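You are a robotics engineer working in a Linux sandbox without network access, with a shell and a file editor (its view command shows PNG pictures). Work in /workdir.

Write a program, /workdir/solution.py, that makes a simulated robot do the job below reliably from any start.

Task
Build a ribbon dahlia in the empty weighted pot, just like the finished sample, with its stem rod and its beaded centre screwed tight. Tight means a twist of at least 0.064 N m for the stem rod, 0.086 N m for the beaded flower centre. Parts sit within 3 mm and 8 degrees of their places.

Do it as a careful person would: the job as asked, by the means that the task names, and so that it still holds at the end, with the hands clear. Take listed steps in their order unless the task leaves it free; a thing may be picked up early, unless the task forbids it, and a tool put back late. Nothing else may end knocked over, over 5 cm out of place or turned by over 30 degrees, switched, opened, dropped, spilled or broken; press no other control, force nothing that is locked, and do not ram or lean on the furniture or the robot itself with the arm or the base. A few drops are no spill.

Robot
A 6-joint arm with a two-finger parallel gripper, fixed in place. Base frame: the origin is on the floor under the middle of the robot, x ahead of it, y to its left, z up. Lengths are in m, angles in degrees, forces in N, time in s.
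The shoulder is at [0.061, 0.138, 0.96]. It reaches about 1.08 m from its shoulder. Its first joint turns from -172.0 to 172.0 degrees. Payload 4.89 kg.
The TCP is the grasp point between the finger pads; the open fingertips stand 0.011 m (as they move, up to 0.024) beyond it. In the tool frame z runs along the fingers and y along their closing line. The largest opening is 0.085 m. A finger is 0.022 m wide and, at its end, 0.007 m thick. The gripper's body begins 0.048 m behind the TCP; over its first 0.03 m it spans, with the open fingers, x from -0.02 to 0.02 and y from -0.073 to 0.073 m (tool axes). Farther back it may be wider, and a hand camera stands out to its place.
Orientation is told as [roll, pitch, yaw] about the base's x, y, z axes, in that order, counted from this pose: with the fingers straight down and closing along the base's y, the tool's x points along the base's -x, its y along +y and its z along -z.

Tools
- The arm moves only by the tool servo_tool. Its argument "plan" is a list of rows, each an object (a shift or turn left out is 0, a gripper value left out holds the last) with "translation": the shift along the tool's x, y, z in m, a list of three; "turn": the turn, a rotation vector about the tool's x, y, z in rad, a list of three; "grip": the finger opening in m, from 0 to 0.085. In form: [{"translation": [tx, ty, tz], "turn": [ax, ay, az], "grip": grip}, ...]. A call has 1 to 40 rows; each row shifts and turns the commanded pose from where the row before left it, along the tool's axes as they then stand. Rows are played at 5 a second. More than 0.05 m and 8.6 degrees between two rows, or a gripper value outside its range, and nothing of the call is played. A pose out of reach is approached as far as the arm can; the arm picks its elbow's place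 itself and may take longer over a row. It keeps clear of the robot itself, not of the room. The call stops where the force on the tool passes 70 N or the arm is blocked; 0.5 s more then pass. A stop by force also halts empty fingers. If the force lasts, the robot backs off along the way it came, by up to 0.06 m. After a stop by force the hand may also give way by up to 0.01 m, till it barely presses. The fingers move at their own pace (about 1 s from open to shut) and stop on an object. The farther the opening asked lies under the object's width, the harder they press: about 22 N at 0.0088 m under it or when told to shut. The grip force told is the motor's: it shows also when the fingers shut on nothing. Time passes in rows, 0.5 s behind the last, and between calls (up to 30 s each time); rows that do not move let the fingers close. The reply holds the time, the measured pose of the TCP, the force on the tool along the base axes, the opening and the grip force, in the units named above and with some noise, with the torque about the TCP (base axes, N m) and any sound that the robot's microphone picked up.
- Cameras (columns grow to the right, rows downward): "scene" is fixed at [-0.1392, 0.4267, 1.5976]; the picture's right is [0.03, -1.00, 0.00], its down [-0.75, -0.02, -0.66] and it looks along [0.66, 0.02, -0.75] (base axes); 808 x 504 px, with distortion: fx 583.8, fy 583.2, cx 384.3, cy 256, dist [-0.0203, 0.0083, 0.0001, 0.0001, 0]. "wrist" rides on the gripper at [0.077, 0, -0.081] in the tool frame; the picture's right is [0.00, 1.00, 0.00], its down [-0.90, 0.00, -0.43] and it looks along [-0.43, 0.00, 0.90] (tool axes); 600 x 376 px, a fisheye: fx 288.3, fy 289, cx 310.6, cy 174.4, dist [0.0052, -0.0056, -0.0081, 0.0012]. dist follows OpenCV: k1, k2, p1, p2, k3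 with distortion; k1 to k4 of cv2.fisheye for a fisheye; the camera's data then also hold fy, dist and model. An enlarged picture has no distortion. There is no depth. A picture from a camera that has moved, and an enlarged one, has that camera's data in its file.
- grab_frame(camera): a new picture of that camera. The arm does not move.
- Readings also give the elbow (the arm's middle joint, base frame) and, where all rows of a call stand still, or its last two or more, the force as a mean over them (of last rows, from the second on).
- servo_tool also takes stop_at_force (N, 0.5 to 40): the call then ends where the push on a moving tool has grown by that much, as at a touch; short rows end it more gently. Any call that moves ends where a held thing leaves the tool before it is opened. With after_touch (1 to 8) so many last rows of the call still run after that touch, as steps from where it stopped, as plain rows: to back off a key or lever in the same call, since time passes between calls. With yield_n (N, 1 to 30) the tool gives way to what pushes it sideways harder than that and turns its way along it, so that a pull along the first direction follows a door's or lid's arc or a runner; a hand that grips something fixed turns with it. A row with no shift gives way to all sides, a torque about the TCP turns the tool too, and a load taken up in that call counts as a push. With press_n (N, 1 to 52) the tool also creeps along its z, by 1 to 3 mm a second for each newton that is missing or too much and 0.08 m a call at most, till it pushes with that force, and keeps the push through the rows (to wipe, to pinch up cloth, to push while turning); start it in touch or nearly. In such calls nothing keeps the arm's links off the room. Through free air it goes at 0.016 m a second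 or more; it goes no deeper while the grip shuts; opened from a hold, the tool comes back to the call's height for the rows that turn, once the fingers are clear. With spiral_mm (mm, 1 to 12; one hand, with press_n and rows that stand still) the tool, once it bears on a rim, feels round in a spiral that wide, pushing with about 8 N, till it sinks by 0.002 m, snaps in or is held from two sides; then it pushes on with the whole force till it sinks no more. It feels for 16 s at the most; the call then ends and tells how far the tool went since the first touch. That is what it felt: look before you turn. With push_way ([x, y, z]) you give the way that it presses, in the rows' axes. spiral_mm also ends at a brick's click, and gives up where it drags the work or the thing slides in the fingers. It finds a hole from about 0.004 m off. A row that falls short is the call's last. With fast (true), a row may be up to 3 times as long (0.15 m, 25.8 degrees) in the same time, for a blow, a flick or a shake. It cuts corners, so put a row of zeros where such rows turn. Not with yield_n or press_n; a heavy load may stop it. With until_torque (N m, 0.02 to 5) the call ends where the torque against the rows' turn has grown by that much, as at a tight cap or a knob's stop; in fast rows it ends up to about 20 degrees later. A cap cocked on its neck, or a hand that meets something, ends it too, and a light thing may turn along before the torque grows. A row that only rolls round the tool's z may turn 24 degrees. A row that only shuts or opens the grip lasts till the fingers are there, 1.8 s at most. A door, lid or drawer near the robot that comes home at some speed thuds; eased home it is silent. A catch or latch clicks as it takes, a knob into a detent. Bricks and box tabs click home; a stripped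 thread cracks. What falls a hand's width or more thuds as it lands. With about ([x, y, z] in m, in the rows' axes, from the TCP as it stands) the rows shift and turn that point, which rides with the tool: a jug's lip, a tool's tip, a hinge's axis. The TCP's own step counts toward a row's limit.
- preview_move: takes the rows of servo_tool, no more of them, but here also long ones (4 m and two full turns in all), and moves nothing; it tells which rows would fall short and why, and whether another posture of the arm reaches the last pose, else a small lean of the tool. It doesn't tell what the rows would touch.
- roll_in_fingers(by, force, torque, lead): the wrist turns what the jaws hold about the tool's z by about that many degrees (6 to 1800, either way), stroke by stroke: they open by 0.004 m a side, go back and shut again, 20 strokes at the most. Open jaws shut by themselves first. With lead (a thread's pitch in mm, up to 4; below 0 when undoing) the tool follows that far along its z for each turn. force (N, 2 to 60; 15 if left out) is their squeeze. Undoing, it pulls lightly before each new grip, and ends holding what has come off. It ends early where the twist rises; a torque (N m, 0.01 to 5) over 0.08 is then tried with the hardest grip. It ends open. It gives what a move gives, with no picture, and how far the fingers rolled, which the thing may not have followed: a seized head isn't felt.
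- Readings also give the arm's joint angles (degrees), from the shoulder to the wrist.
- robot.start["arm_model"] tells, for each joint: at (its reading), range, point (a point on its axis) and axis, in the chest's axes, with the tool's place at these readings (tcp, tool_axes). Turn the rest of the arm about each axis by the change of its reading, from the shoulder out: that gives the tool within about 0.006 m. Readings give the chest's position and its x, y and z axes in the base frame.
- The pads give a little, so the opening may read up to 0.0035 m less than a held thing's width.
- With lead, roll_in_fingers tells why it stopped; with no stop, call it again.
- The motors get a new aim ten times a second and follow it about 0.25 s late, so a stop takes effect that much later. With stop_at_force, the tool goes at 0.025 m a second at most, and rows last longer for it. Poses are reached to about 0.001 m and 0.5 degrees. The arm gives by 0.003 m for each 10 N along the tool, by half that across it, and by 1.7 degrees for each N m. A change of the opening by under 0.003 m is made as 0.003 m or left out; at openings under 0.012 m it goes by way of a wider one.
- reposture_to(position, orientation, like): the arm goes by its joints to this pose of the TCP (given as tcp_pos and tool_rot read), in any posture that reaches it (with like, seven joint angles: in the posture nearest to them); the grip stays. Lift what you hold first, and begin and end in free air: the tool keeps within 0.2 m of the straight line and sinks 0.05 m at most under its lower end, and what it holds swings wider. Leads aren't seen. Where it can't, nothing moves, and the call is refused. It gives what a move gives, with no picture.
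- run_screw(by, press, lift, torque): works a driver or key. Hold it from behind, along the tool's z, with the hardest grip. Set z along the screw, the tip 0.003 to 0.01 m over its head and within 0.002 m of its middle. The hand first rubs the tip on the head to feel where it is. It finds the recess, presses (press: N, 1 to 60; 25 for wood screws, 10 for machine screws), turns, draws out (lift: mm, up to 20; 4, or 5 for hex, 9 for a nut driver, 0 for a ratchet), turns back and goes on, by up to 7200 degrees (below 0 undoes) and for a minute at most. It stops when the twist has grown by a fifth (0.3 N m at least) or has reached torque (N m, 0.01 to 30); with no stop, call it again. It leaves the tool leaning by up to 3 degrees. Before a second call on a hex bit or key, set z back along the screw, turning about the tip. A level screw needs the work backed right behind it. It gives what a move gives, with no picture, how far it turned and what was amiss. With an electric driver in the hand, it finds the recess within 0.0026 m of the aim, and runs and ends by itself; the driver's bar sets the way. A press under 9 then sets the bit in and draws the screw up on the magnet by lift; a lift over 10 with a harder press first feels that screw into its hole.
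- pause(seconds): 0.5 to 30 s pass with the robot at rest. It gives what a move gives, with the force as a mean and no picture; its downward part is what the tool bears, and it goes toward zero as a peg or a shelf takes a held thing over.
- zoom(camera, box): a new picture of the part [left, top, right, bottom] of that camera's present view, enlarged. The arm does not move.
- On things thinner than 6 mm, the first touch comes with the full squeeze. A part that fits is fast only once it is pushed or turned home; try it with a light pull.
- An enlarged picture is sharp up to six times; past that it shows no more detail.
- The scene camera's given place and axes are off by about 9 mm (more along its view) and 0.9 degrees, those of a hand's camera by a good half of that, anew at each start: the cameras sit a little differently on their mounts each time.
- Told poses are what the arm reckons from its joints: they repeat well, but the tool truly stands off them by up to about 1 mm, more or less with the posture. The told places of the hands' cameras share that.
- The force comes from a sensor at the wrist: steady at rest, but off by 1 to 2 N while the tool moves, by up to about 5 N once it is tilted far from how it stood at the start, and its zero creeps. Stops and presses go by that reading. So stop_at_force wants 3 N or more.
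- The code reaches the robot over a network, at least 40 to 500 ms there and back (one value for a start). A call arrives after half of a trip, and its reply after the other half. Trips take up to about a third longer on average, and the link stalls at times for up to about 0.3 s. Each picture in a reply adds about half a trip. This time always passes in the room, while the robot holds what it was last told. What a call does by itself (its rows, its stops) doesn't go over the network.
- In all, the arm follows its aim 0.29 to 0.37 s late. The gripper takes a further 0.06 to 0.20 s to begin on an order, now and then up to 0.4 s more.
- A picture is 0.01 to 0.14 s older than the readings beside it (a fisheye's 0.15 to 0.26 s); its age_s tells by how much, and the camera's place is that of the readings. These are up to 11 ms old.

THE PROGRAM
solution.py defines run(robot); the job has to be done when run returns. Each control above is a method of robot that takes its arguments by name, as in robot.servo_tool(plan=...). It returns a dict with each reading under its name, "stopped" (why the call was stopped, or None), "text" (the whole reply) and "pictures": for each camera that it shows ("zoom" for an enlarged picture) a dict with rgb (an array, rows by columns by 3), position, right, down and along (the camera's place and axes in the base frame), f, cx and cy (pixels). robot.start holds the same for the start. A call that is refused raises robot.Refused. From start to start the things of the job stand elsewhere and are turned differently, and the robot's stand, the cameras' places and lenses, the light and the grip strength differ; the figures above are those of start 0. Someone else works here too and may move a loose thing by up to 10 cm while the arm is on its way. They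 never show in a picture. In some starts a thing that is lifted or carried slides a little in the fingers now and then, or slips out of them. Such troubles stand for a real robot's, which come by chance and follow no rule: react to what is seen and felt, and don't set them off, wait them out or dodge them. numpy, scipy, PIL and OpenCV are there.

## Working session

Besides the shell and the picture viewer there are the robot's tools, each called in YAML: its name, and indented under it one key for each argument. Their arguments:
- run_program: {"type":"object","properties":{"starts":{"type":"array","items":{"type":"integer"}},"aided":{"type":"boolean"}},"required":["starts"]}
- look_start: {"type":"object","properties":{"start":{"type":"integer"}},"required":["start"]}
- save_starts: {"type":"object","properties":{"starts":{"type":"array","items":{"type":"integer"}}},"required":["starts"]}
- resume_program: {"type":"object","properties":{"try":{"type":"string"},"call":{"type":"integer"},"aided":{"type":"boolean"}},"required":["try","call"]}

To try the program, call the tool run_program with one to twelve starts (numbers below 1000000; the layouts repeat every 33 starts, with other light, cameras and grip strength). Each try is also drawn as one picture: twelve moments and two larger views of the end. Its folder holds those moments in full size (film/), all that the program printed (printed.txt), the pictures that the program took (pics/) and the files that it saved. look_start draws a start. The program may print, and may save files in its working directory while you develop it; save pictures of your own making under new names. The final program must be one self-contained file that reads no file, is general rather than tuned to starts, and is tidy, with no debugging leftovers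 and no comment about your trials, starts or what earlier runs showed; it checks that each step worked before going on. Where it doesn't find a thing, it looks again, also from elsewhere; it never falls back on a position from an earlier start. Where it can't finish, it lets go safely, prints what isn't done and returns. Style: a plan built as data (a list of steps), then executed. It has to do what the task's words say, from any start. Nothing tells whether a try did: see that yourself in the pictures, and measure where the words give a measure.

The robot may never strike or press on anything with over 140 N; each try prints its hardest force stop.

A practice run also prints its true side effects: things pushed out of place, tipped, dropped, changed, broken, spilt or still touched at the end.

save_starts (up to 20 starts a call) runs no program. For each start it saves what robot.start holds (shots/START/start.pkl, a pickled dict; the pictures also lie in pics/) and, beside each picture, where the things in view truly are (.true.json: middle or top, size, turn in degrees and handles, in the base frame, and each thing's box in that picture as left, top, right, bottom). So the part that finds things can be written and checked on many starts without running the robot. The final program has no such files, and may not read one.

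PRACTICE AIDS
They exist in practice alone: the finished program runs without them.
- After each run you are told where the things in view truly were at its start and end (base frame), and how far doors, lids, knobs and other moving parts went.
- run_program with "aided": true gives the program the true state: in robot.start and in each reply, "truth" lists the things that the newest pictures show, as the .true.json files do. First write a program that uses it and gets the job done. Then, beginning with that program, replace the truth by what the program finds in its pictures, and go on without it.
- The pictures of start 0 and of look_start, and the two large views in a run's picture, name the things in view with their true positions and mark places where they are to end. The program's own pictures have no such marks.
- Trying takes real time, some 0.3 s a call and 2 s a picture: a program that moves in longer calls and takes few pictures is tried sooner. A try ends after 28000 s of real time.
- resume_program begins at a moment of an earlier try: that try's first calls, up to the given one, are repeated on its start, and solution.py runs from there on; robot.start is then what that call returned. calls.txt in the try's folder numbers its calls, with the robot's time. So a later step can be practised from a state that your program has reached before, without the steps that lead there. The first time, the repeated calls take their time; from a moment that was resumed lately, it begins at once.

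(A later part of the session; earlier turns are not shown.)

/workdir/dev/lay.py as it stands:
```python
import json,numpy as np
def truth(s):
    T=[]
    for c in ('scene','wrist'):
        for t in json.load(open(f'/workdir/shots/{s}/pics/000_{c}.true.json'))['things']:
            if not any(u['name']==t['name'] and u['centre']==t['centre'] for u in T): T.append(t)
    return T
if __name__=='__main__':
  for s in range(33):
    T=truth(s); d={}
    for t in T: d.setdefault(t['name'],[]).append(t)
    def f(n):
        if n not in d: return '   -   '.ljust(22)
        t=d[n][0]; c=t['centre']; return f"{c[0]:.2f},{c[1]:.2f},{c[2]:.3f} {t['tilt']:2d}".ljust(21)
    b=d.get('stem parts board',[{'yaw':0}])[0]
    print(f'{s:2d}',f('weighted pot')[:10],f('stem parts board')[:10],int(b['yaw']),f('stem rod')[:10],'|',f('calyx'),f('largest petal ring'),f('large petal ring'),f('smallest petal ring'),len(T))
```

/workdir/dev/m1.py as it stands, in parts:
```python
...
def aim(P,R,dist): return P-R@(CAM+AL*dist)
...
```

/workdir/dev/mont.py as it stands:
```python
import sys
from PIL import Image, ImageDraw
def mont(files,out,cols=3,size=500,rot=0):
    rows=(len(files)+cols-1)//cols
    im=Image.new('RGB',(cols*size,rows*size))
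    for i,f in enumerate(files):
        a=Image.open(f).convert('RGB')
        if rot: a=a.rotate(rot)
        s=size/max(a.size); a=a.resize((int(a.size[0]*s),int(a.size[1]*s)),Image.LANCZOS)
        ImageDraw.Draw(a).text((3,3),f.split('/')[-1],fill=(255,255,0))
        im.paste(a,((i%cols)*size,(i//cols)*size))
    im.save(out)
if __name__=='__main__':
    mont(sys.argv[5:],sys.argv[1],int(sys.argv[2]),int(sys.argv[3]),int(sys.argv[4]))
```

View /workdir/view/a.png

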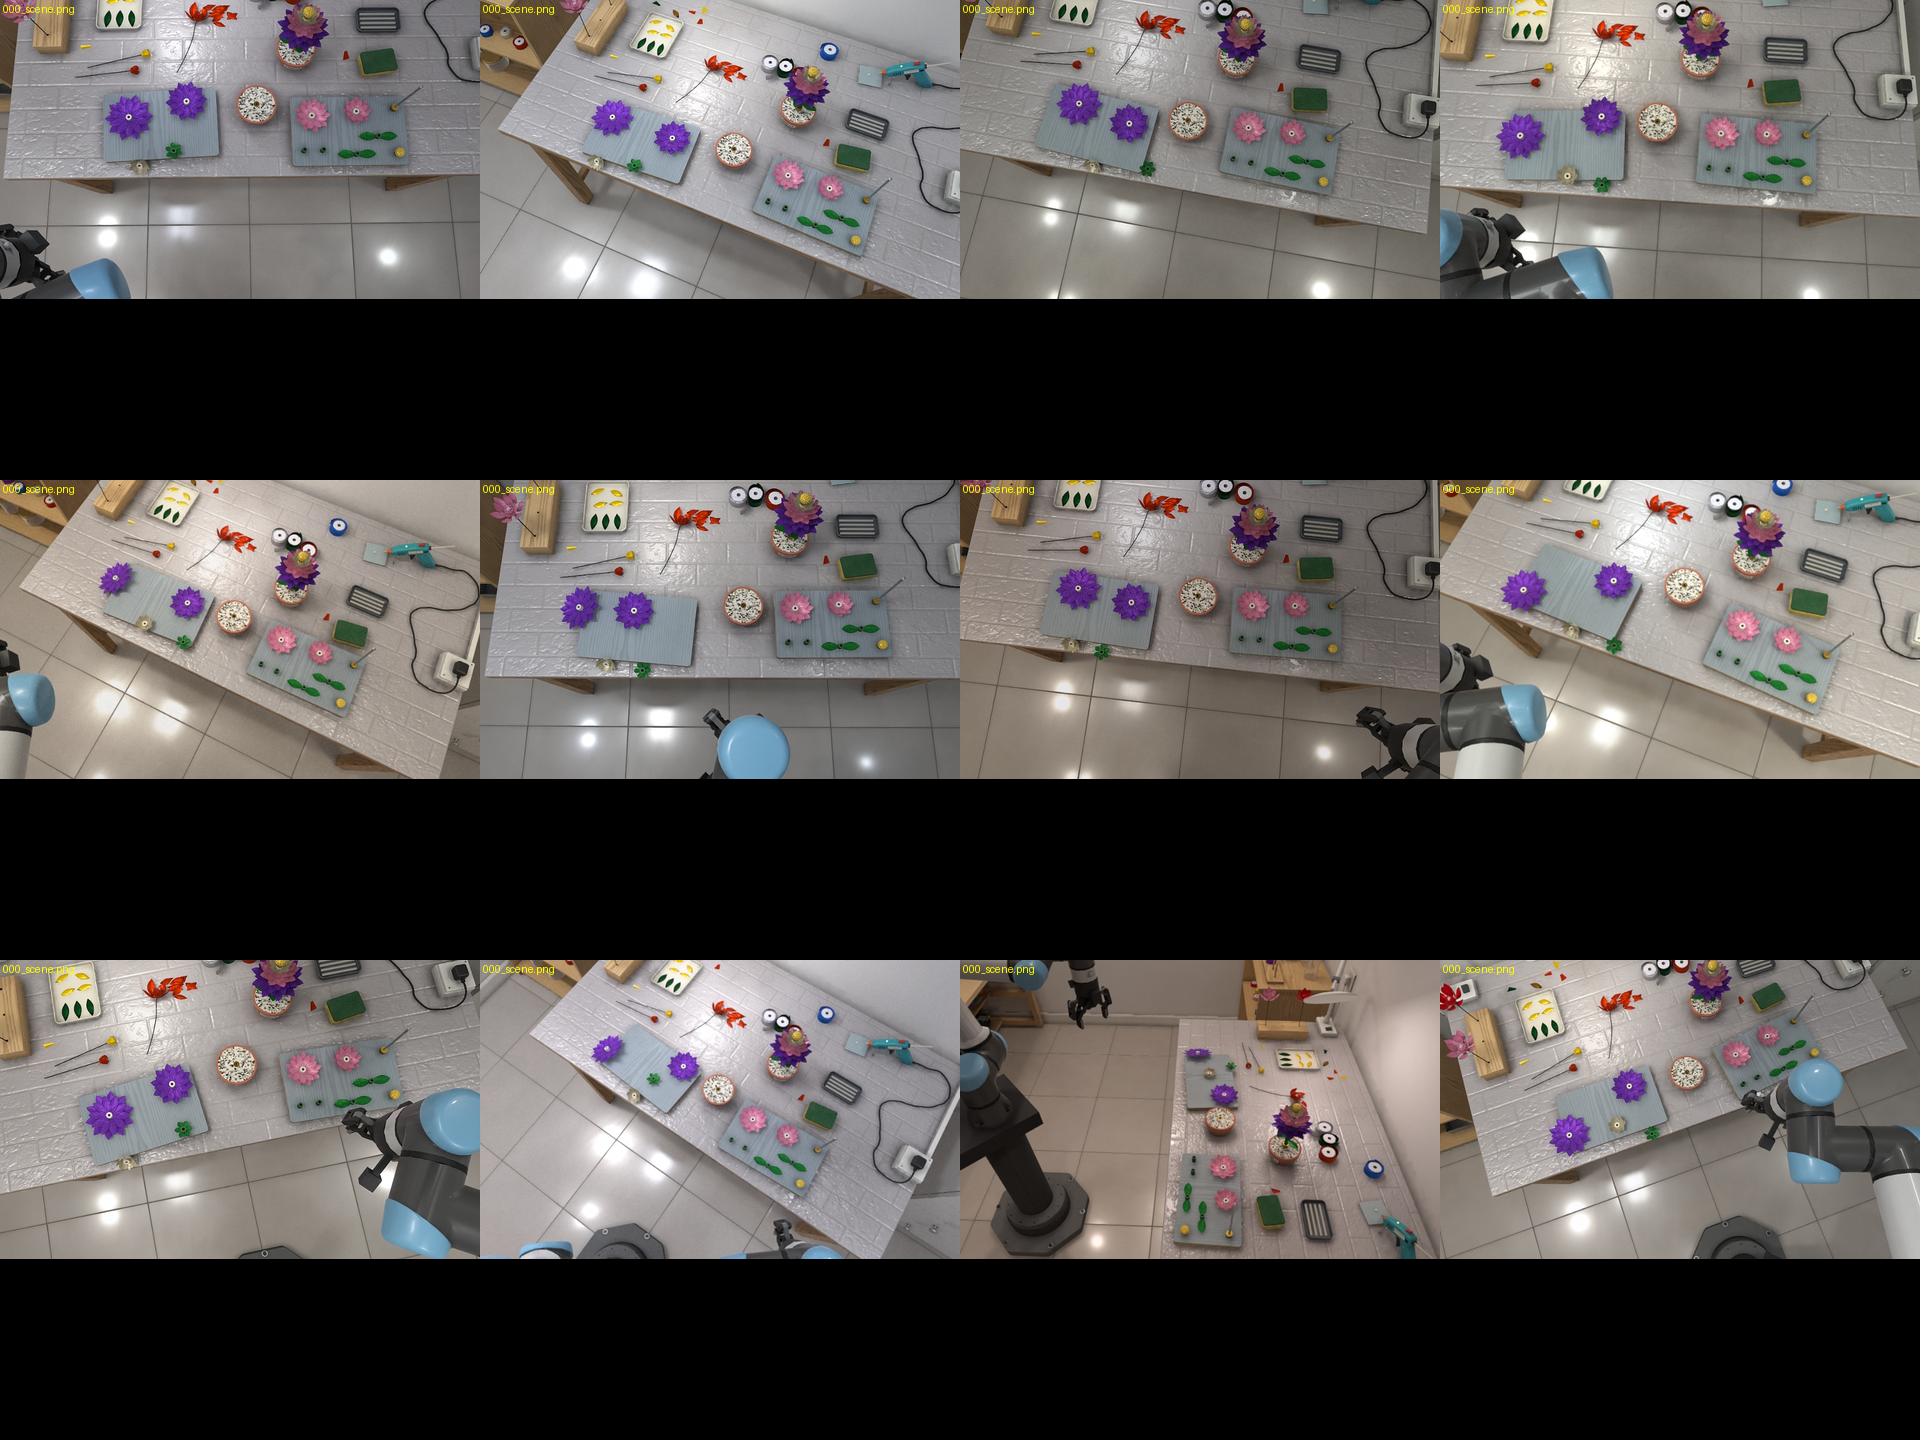

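```bash
cd /workdir; tail -n 45 runs/013_start2/solution.py; ls runs/013_start2/pics; cat runs/013_start2/pics/$(ls runs/013_start2/pics | grep json | head -2 | tail -1); python - <<'E'
import pickle,numpy as np,sys
sys.path.insert(0,'dev')
from lay import truth
print(set((tuple(np.round(pickle.load(open(f'shots/{s}/start.pkl','rb'))['tcp_pos'],2))) for s in range(33)))
for n in ['medium petal ring','large petal ring','calyx','stem sleeve','small petal ring','smallest petal ring']:
    d=[]
    for s in range(33):
        T=truth(s); p=[t for t in T if t['name']=='weighted pot'][0]['centre']
        d+=[np.hypot(*(np.array(t['centre'])-p)[:2]) for t in T if t['name']==n]
    print(n,np.round(sorted(d)[:5],3))
E
```

```text
    return d
def zoom_on(a,P,rad,name=None):
    w=wrist_now(a); c=project(w,P)[0]; h=w['f']*rad/np.linalg.norm(P-w['position'])
    o=a.r.zoom(camera='wrist',box=[float(max(0,c[0]-h)),float(max(0,c[1]-h)),float(min(600,c[0]+h)),float(min(376,c[1]+h))])
    if name: save(name,o['pictures']['zoom'])
    print(name,o['text'])
    return o['pictures']['zoom']
CAM=np.array([0.077,0,-0.081]); AL=np.array([-0.43,0,0.903])
def aim(P,R,dist): return P-R@(CAM+AL*dist)
def brief(tag,o):
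    extra=[l for l in o['text'].split('\n') if not l.startswith(('time','tcp_pos','tool_rot','ft_','grip_width','finger_force','joint','elbow','chest'))]
    print(tag,o['time'],o['tcp_pos'],o['tool_rot'],'F',o['ft_force'],'T',o['ft_torque'],'g',o['grip_width'],o['finger_force'],o['stopped'],extra)
def truth(a,name,P=None):
    o=a.r.grab_frame(camera='wrist')
    r=[t for t in o['truth'] if t['name']==name]
    print('   truth',r); return r
def tw(a): return -a.T@a.R[:,2]
def stroke(a,axis,deg,yaw0,lean,z,press=0.0025,**kw):
    p=np.array([axis[0],axis[1],z]); ang=23 if lean==0 else 8.4
    rows=a.rows(p,hand(yaw0+deg/2,lean),ang=ang)+[{},{'grip':0.0}]+a.rows(p-[0,0,press],a.cR)
    o=a.play(rows); t0=tw(a); f0=a.F[2]
    o=a.play(a.rows(a.cp,hand(yaw0,lean),ang=ang)+a.rows(a.cp,hand(yaw0-deg/2,lean),ang=ang),**kw)
    print('  stroke %.1f'%o['time'],o['tcp_pos'],o['tool_rot'],'tw %.3f %.3f'%(t0,tw(a)),f0,o['ft_force'],o['ft_torque'],o['grip_width'],(o['stopped'] or '')[:50])
    return o
def back(a,axis,z,yaw0,lean,g):
    a.play(a.rows(np.array([axis[0],axis[1],z]),a.cR)+[{'grip':g}]+a.rows(np.array([axis[0],axis[1],z]),hand(yaw0,lean),ang=23 if lean==0 else 8.4))
def run(robot):
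    a=Arm(robot)
    pot=np.array([0.5918,0.5069,0.0]); h=heading(pot)
    P=np.array([0.76,0.171,0.792]); R=hand(heading(P))
    a.go([P[0],P[1],1.04],R,grip=0.04); a.go(P+[0,0,0.08],R); zoom_on(a,P,0.025,'b0')
    brief('at',a.settle([P[0],P[1],0.789+0.024],R)); brief('grip',a.grip(0)); zoom_on(a,P,0.025,'b1')
    dz=a.p[2]-0.778
    a.go([P[0],P[1],1.05],R); a.go([pot[0],pot[1],1.05],hand(h)); R=hand(h+140); a.go([pot[0],pot[1],1.05],R)
    brief('over',a.settle([pot[0],pot[1],0.988+0.003+dz],R)); zoom_on(a,pot+[0,0,1.0],0.025,'b2')
    brief('touch',a.go([pot[0],pot[1],0.988-0.01+dz],R,step=0.001,stop_at_force=3)); print(dz)
    truth(a,'beaded flower centre')
    z=a.p[2]
    for i in range(11):
        o=stroke(a,pot,280,h,0,z,until_torque=0.12)
        truth(a,'beaded flower centre')
        if o['stopped']: truth(a,'stem rod');truth(a,'weighted pot')
        if not o['stopped']: z-=280/360*0.001
        back(a,pot,z,h,0,0.036)
    zoom_on(a,pot+[0,0,1.0],0.025,'b3')
067_wrist.json
067_wrist.png
071_zoom.json
071_zoom.png
075_zoom.json
075_zoom.png
085_zoom.json
085_zoom.png
087_wrist.json
087_wrist.png
091_wrist.json
091_wrist.png
096_wrist.json
096_wrist.png
101_wrist.json
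101_wrist.png
106_wrist.json
106_wrist.png
111_wrist.json
111_wrist.png
116_wrist.json
116_wrist.png
121_wrist.json
121_wrist.png
125_wrist.json
125_wrist.png
126_wrist.json
126_wrist.png
127_wrist.json
127_wrist.png
132_wrist.json
132_wrist.png
133_wrist.json
133_wrist.png
134_wrist.json
134_wrist.png
139_wrist.json
139_wrist.png
140_wrist.json
140_wrist.png
141_wrist.json
141_wrist.png
145_wrist.json
145_wrist.png
146_wrist.json
146_wrist.png
147_wrist.json
147_wrist.png
150_zoom.json
150_zoom.png
{"position": [0.6851, 0.1669, 0.953], "right": [-0.0593, 0.9983, 0.003], "down": [0.9028, 0.0523, 0.427], "along": [0.4261, 0.028, -0.9043], "f": 2099.5, "cx": 305.1, "cy": 311.3, "age_s": 0.206}{(np.float64(0.52), np.float64(0.32), np.float64(1.08)), (np.float64(0.54), np.float64(0.13), np.float64(1.11)), (np.float64(0.15), np.float64(0.61), np.float64(1.09)), (np.float64(0.4), np.float64(0.36), np.float64(1.12)), (np.float64(0.54), np.float64(0.2), np.float64(1.03)), (np.float64(0.55), np.float64(-0.11), np.float64(1.12)), (np.float64(0.14), np.float64(0.54), np.float64(1.06)), (np.float64(0.21), np.float64(0.39), np.float64(1.09)), (np.float64(0.32), np.float64(0.34), np.float64(1.12)), (np.float64(0.54), np.float64(0.26), np.float64(1.11)), (np.float64(0.15), np.float64(0.45), np.float64(1.05)), (np.float64(0.23), np.float64(0.55), np.float64(1.03)), (np.float64(0.5), np.float64(0.11), np.float64(1.12)), (np.float64(0.63), np.float64(-0.02), np.float64(1.03)), (np.float64(0.53), np.float64(0.12), np.float64(1.09)), (np.float64(0.56), np.float64(0.06), np.float64(1.1)), (np.float64(0.46), np.float64(0.33), np.float64(1.03)), (np.float64(0.11), np.float64(0.42), np.float64(1.04)), (np.float64(0.63), np.float64(0.08), np.float64(1.02)), (np.float64(0.37), np.float64(0.35), np.float64(1.1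)), (np.float64(0.58), np.float64(0.19), np.float64(1.08)), (np.float64(0.08), np.float64(0.51), np.float64(1.03)), (np.float64(0.16), np.float64(0.5), np.float64(1.06)), (np.float64(0.05), np.float64(0.58), np.float64(1.07)), (np.float64(0.56), np.float64(0.01), np.float64(1.02)), (np.float64(0.57), np.float64(0.1), np.float64(1.04)), (np.float64(0.41), np.float64(0.29), np.float64(1.04)), (np.float64(0.5), np.float64(0.11), np.float64(1.08)), (np.float64(0.42), np.float64(0.35), np.float64(1.02)), (np.float64(0.25), np.float64(0.53), np.float64(1.07)), (np.float64(0.32), np.float64(0.47), np.float64(1.1)), (np.float64(0.4), np.float64(0.27), np.float64(1.12)), (np.float64(0.56), np.float64(0.03), np.float64(1.06))}
medium petal ring [0.135 0.141 0.143 0.144 0.144]
large petal ring [0.135 0.139 0.142 0.142 0.143]
calyx [0.159 0.17  0.171 0.171 0.177]
stem sleeve [0.13  0.133 0.142 0.143 0.147]
small petal ring [0.253 0.255 0.26  0.26  0.26 ]
smallest petal ring [0.226 0.244 0.248 0.248 0.249]
```

```bash
cd /workdir; ls runs/012_start2/film; python dev/mont.py view/a.png 3 640 0 $(ls runs/012_start2/film/*.png | sed -n '2p;4p;6p;8p;10p;12p') $(ls runs/010_start2/film/*.png | sed -n '3p;6p;9p')
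```

```text
00_0s.png
01_13s.png
02_23s.png
03_41s.png
04_53s.png
05_66s.png
06_79s.png
07_89s.png
08_103s.png
09_122s.png
10_138s.png
11_148s.png
```

View /workdir/view/a.png

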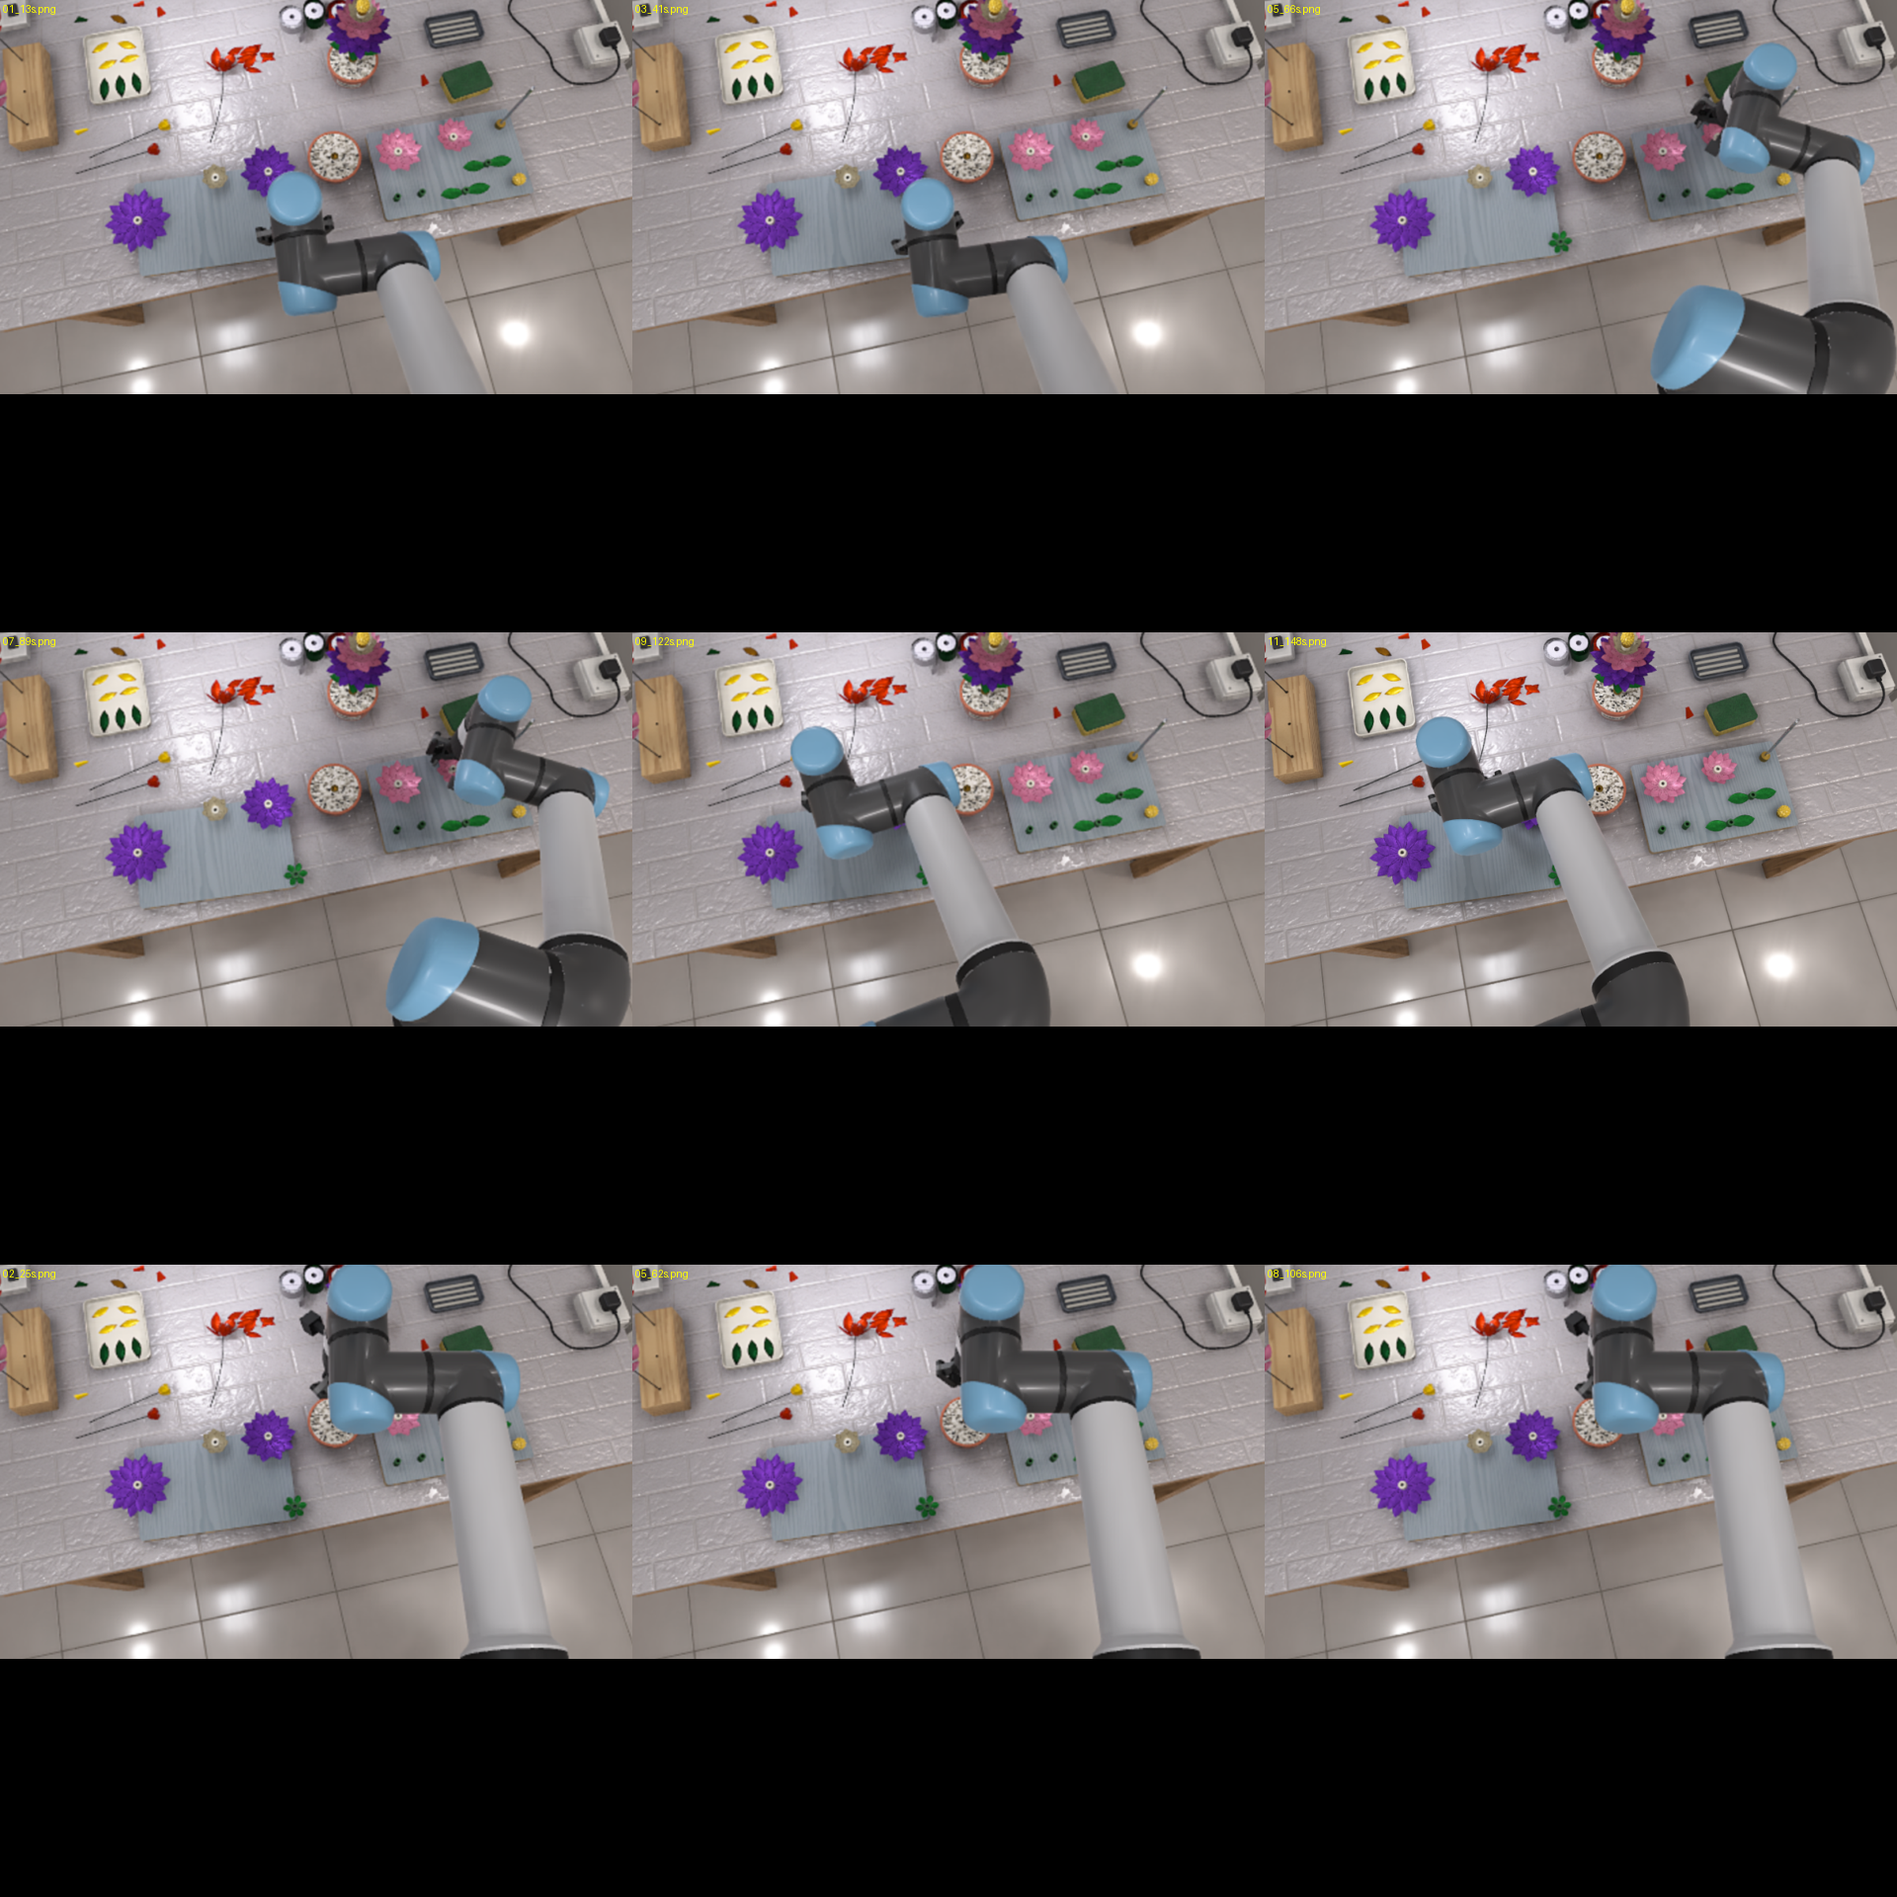

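```bash
cd /workdir; mkdir -p src; cat > src/a_geometry.py <<'E'
"""Builds a ribbon dahlia in the empty pot, like the finished sample.

The hand camera maps the bench and finds each part by its colour and size. Close
pictures then give the place and the axis of the part's hub, on the bench and again
in the fingers. The job itself is the list PLAN at the end of this file.
Lengths are in m and angles in degrees.
"""
from dataclasses import dataclass, replace
from itertools import product

import cv2
import numpy as np
from scipy import ndimage
from scipy.optimize import least_squares
from scipy.spatial.transform import Rotation

UP = np.array([0.0, 0.0, 1.0])
FINGERS_DOWN = np.diag([-1.0, 1.0, -1.0])


class Trouble(Exception):
    """A step did not work; the message says what was seen or felt."""


# --------------------------------------------------------------------------- geometry

def norm(v):
    return np.linalg.norm(v, axis=-1)


def unit(v):
    v = np.asarray(v, float)
    return v / np.maximum(norm(v), 1e-12)[..., None]


def level(v):
    return np.asarray(v, float) * [1.0, 1.0, 0.0]


def bearing_of(v):
    return np.degrees(np.arctan2(v[1], v[0]))


def toward(bearing):
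    return np.array([np.cos(np.radians(bearing)), np.sin(np.radians(bearing)), 0.0])


def wrap(angle, period=360.0):
    return (angle + period / 2) % period - period / 2


def angle_between(a, b):
    return np.degrees(np.arccos(np.clip(unit(a) @ unit(b), -1.0, 1.0)))


def rotation(vector):
    return cv2.Rodrigues(np.array(vector, float))[0]


def turn(axis, angle):
    return rotation(unit(axis) * np.radians(angle))


def swing(a, b):
    """Rotation vector of the shortest turn from direction a to direction b."""
    return unit(np.cross(a, b)) * np.radians(angle_between(a, b))


def across(axis):
    """Two unit vectors at right angles to the axis and to each other."""
    first = unit(np.cross(axis, np.eye(3)[np.argmin(np.abs(axis))]))
    return first, np.cross(axis, first)


def facing(yaw, lean=0.0):
    """Tool axes for fingers that point down and lean toward the bearing yaw."""
    return turn(UP, yaw) @ turn([0, 1, 0], -lean) @ FINGERS_DOWN


@dataclass(frozen=True, eq=False)
class Pose:
    """Place and axes of the tool."""
    p: np.ndarray
    R: np.ndarray

    def to_world(self, local):
        return self.p + np.asarray(local) @ self.R.T

    def to_local(self, world):
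        return (np.asarray(world) - self.p) @ self.R

    def shifted(self, shift):
        return Pose(self.p + shift, self.R)

    def turned(self, point, angle):
        """This pose, turned about the upright line through a point."""
        spin = turn(UP, angle)
        return Pose(point + spin @ (self.p - point), spin @ self.R)


def placing(local, world, R):
    """The pose with axes R that brings a point of the tool frame to a place."""
    return Pose(np.asarray(world) - R @ local, R)


@dataclass(frozen=True, eq=False)
class Placed:
    """Where a round thing is: the middle of its top, and the axis that points out of it."""
    top: np.ndarray
    axis: np.ndarray

    @property
    def tilt(self):
        return angle_between(self.axis, UP)

    def below(self, depth):
        return self.top - depth * self.axis

    def seen_from(self, pose):
        return Placed(pose.to_local(self.top), self.axis @ pose.R)

    def carried_to(self, pose):
        return Placed(pose.to_world(self.top), pose.R @ self.axis)

E
cat > src/b_arm.py <<'E'

# --------------------------------------------------------------------------- the arm

SHOULDER = np.array([0.06, 0.0, 0.96])
SIDE_OFFSET, WRIST_OFFSET, WRIST_TO_TCP = 0.133, 0.1, 0.242
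MAX_STRETCH, MAX_ROLL = 0.806, 160.0
FULL_OPENING, FINGER_HALF_WIDTH = 0.085, 0.011
CAMERA = np.array([0.077, 0.0, -0.081])


def heading(point):
    """Angle of the first joint when the wrist stands over a point."""
    flat = level(point - SHOULDER)
    return bearing_of(flat) - np.degrees(np.arcsin(min(1.0, SIDE_OFFSET / norm(flat))))


def wrist_joints(pose):
    """Middles of the three wrist joints, from the hand inward."""
    last = pose.p - WRIST_TO_TCP * pose.R[:, 2]
    left = toward(heading(last) + 90)
    middle = last - WRIST_OFFSET * unit(np.cross(pose.R[:, 2], left))
    return last, middle, middle - SIDE_OFFSET * left


def lean_and_yaw(pose):
    """The tool's lean as a rotation vector, and its yaw, within half a turn of the arm's."""
    lean = swing(UP, -pose.R[:, 2])
    yaw = bearing_of((rotation(-lean) @ pose.R @ FINGERS_DOWN)[:, 0])
    arm = heading(pose.p - WRIST_TO_TCP * pose.R[:, 2])
    return lean, arm + wrap(yaw - arm)


def reachable(pose):
    last, middle, first = wrist_joints(pose)
    outward, hand = unit(last - middle), -pose.R[:, 0]
    return (0.25 < norm(first - SHOULDER) < MAX_STRETCH
            and angle_between(outward, hand) < MAX_ROLL
            and abs(pose.R[:, 2] @ unit(middle - first)) < 0.85)


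def fingertip(opening):
    """How far the fingertips stand beyond the TCP at an opening."""
    return float(np.interp(opening, [0.0, 0.03, 0.05, 0.06, 0.07, 0.076, 0.085],
                           [0.024, 0.024, 0.0225, 0.021, 0.018, 0.016, 0.011]))


def line(start, end, step=0.045, angle=8.0):
    """Poses along the straight way from one pose to another, without the first."""
    (lean0, yaw0), (lean1, yaw1) = lean_and_yaw(start), lean_and_yaw(end)
    turning = abs(yaw1 - yaw0) + np.degrees(norm(lean1 - lean0))
    count = max(1, int(np.ceil(max(norm(end.p - start.p) / step, turning / angle))))
    return [Pose(start.p + s * (end.p - start.p),
                 rotation(lean0 + s * (lean1 - lean0)) @ facing(yaw0 + s * (yaw1 - yaw0)))
            for s in np.arange(1, count + 1) / count]


class Arm:
    """Sends absolute poses as servo rows, and keeps the newest readings."""

    def __init__(self, robot):
        self.robot = robot
        self.read(robot.start)
        self.aim = self.pose
        self.opening = self.width

    def read(self, reply):
        axes = Rotation.from_euler("xyz", reply["tool_rot"], degrees=True).as_matrix()
        self.pose = Pose(np.array(reply["tcp_pos"], float), axes @ FINGERS_DOWN)
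        self.force = np.array(reply["ft_force"], float)
        self.torque = np.array(reply["ft_torque"], float)
        self.width = reply["grip_width"]
        return reply

    def follow(self, steps, **limits):
        """Plays poses and finger openings in turn; returns why the arm stopped, or None."""
        rows = []
        for step in steps:
            if isinstance(step, Pose):
                shift = self.aim.to_local(step.p)
                spin = Rotation.from_matrix(self.aim.R.T @ step.R).as_rotvec()
                rows.append({"translation": shift.tolist(), "turn": spin.tolist()})
                self.aim = step
            else:
                self.opening = float(step)
                rows.append({"grip": self.opening})
        for first in range(0, len(rows), 40):
            reply = self.read(self.robot.servo_tool(plan=rows[first:first + 40], **limits))
            if reply["stopped"]:
                self.aim = self.pose
                return reply["stopped"]
        return None

    def move(self, pose, step=0.045, **limits):
        return self.follow(line(self.aim, pose, step), **limits)

    def grip(self, opening):
        return self.follow([opening])

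    def rest(self):
        """Stands still for a moment, which also gives a steady force reading."""
        return self.follow([self.aim] * 3)

    def settle(self, pose, point=(0.0, 0.0, 0.0)):
        """Goes to a nearby pose, and corrects until a point of the tool frame is in place."""
        goal = pose.to_world(point)
        stopped = self.move(pose, step=0.02)
        for _ in range(3):
            miss = goal - self.pose.to_world(point)
            if stopped or np.abs(miss).max() < 0.00062:
                break
            self.aim = self.pose
            askew = angle_between(self.pose.R[:, 2], pose.R[:, 2]) > 0.45
            stopped = self.move(pose if askew else self.pose.shifted(miss))
        return stopped

E
python - <<'E'
import pickle,numpy as np
exec(open('src/a_geometry.py').read()+open('src/b_arm.py').read())
for s in range(0,33,2):
    st=pickle.load(open(f'shots/{s}/start.pkl','rb'))
    class R: start=st
    a=Arm(R); l,m,f=wrist_joints(a.pose)
    print(s,st['tool_rot'],st['joint angles'],round(heading(l),1),round(angle_between(l-m,-a.pose.R[:,0]),1),reachable(a.pose),a.width, np.round(f-np.array(st['arm_model']['point'][4])-[0,0,0.96],3))
E
```

```text
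0 [0.0, 0.1, 0.0] [-0.2, -0.9, 0.0, 95.3, 94.4, 90.0, -0.2] -0.1 0.1 True 0.0851 [ 0.    -0.006  0.   ]
2 [0.0, 0.0, 0.0] [8.0, 3.2, 0.0, 102.8, 106.0, 90.0, 8.0] 8.1 8.1 True 0.0852 [ 0.001 -0.006 -0.   ]
4 [0.0, 0.0, 0.1] [-3.0, -7.9, 0.0, 100.6, 92.7, 90.0, -3.1] -2.8 2.9 True 0.0853 [ 0.    -0.006  0.   ]
6 [0.0, 0.0, 0.0] [-13.9, 1.3, 0.0, 106.8, 108.0, 90.0, -13.9] -13.8 13.8 True 0.0851 [-0.001 -0.006  0.   ]
8 [0.0, 0.0, 0.0] [-12.1, -0.1, 0.0, 102.4, 102.4, 90.0, -12.0] -11.9 11.9 True 0.0852 [-0.001 -0.006  0.   ]
10 [0.0, -0.1, 0.0] [-28.1, -1.0, 0.0, 94.4, 93.5, 89.9, -28.1] -27.9 27.9 True 0.0853 [-0.002 -0.005  0.   ]
12 [0.1, 0.0, 0.0] [56.5, 7.6, 0.0, 92.0, 99.6, 90.0, 56.5] 56.5 56.5 True 0.0853 [ 0.005 -0.003  0.   ]
14 [0.0, 0.1, 0.0] [61.8, -6.0, 0.0, 110.0, 104.0, 90.0, 61.8] 61.9 61.9 True 0.0853 [ 0.006 -0.003 -0.   ]
16 [0.0, 0.0, -0.1] [21.5, 7.9, 0.0, 91.0, 98.8, 90.0, 21.5] 21.6 21.7 True 0.0853 [ 0.002 -0.006 -0.   ]
18 [0.0, 0.0, 0.0] [5.6, 6.1, 0.0, 93.3, 99.4, 90.0, 5.6] 5.7 5.7 True 0.085 [ 0.001 -0.006  0.   ]
20 [0.0, 0.0, 0.1] [14.6, 4.8, 0.0, 89.5, 94.3, 90.0, 14.6] 14.7 14.6 True 0.0851 [ 0.002 -0.006  0.   ]
22 [0.0, 0.1, -0.1] [46.4, 3.4, 0.0, 92.8, 96.1, 90.0, 46.5] 46.5 46.6 True 0.0853 [ 0.005 -0.004 -0.   ]
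24 [0.2, 0.1, -0.1] [34.9, -11.7, 0.0, 103.7, 92.1, 89.8, 35.0] 35.1 35.2 True 0.085 [ 0.004 -0.005  0.   ]
26 [0.0, 0.0, 0.0] [63.2, 0.9, 0.0, 101.9, 102.8, 90.0, 63.2] 63.3 63.3 True 0.0853 [ 0.006 -0.003  0.   ]
28 [0.0, 0.1, 0.0] [29.2, 2.2, 0.0, 106.2, 108.3, 90.0, 29.2] 29.3 29.3 True 0.0851 [ 0.003 -0.006  0.   ]
30 [-0.1, 0.0, 0.0] [-1.9, -2.4, 0.0, 100.2, 97.8, 90.1, -2.0] -1.8 1.8 True 0.0851 [ 0.    -0.006 -0.   ]
32 [0.0, 0.0, 0.0] [20.0, -10.7, 0.0, 102.9, 92.3, 90.0, 20.0] 20.1 20.1 True 0.0851 [ 0.002 -0.006  0.   ]
```

```bash
cd /workdir; ls runs/004_start0/*.png runs/009_start2/*.png runs/007_start0/*.png runs/008_start0/*.png 2>/dev/null | tr '\n' ' '; python dev/mont.py view/a.png 4 450 0 runs/005_start0/rodtop.png runs/005_start0/rodfoot.png runs/006_start0/a[0-5].png runs/013_start2/b[0-3].png
```

```text
runs/004_start0/film.png runs/004_start0/w0.png runs/004_start0/w1.png runs/004_start0/z0.png runs/004_start0/z1.png runs/004_start0/z2.png runs/007_start0/film.png runs/008_start0/a3.png runs/008_start0/film.png runs/009_start2/film.png 
```

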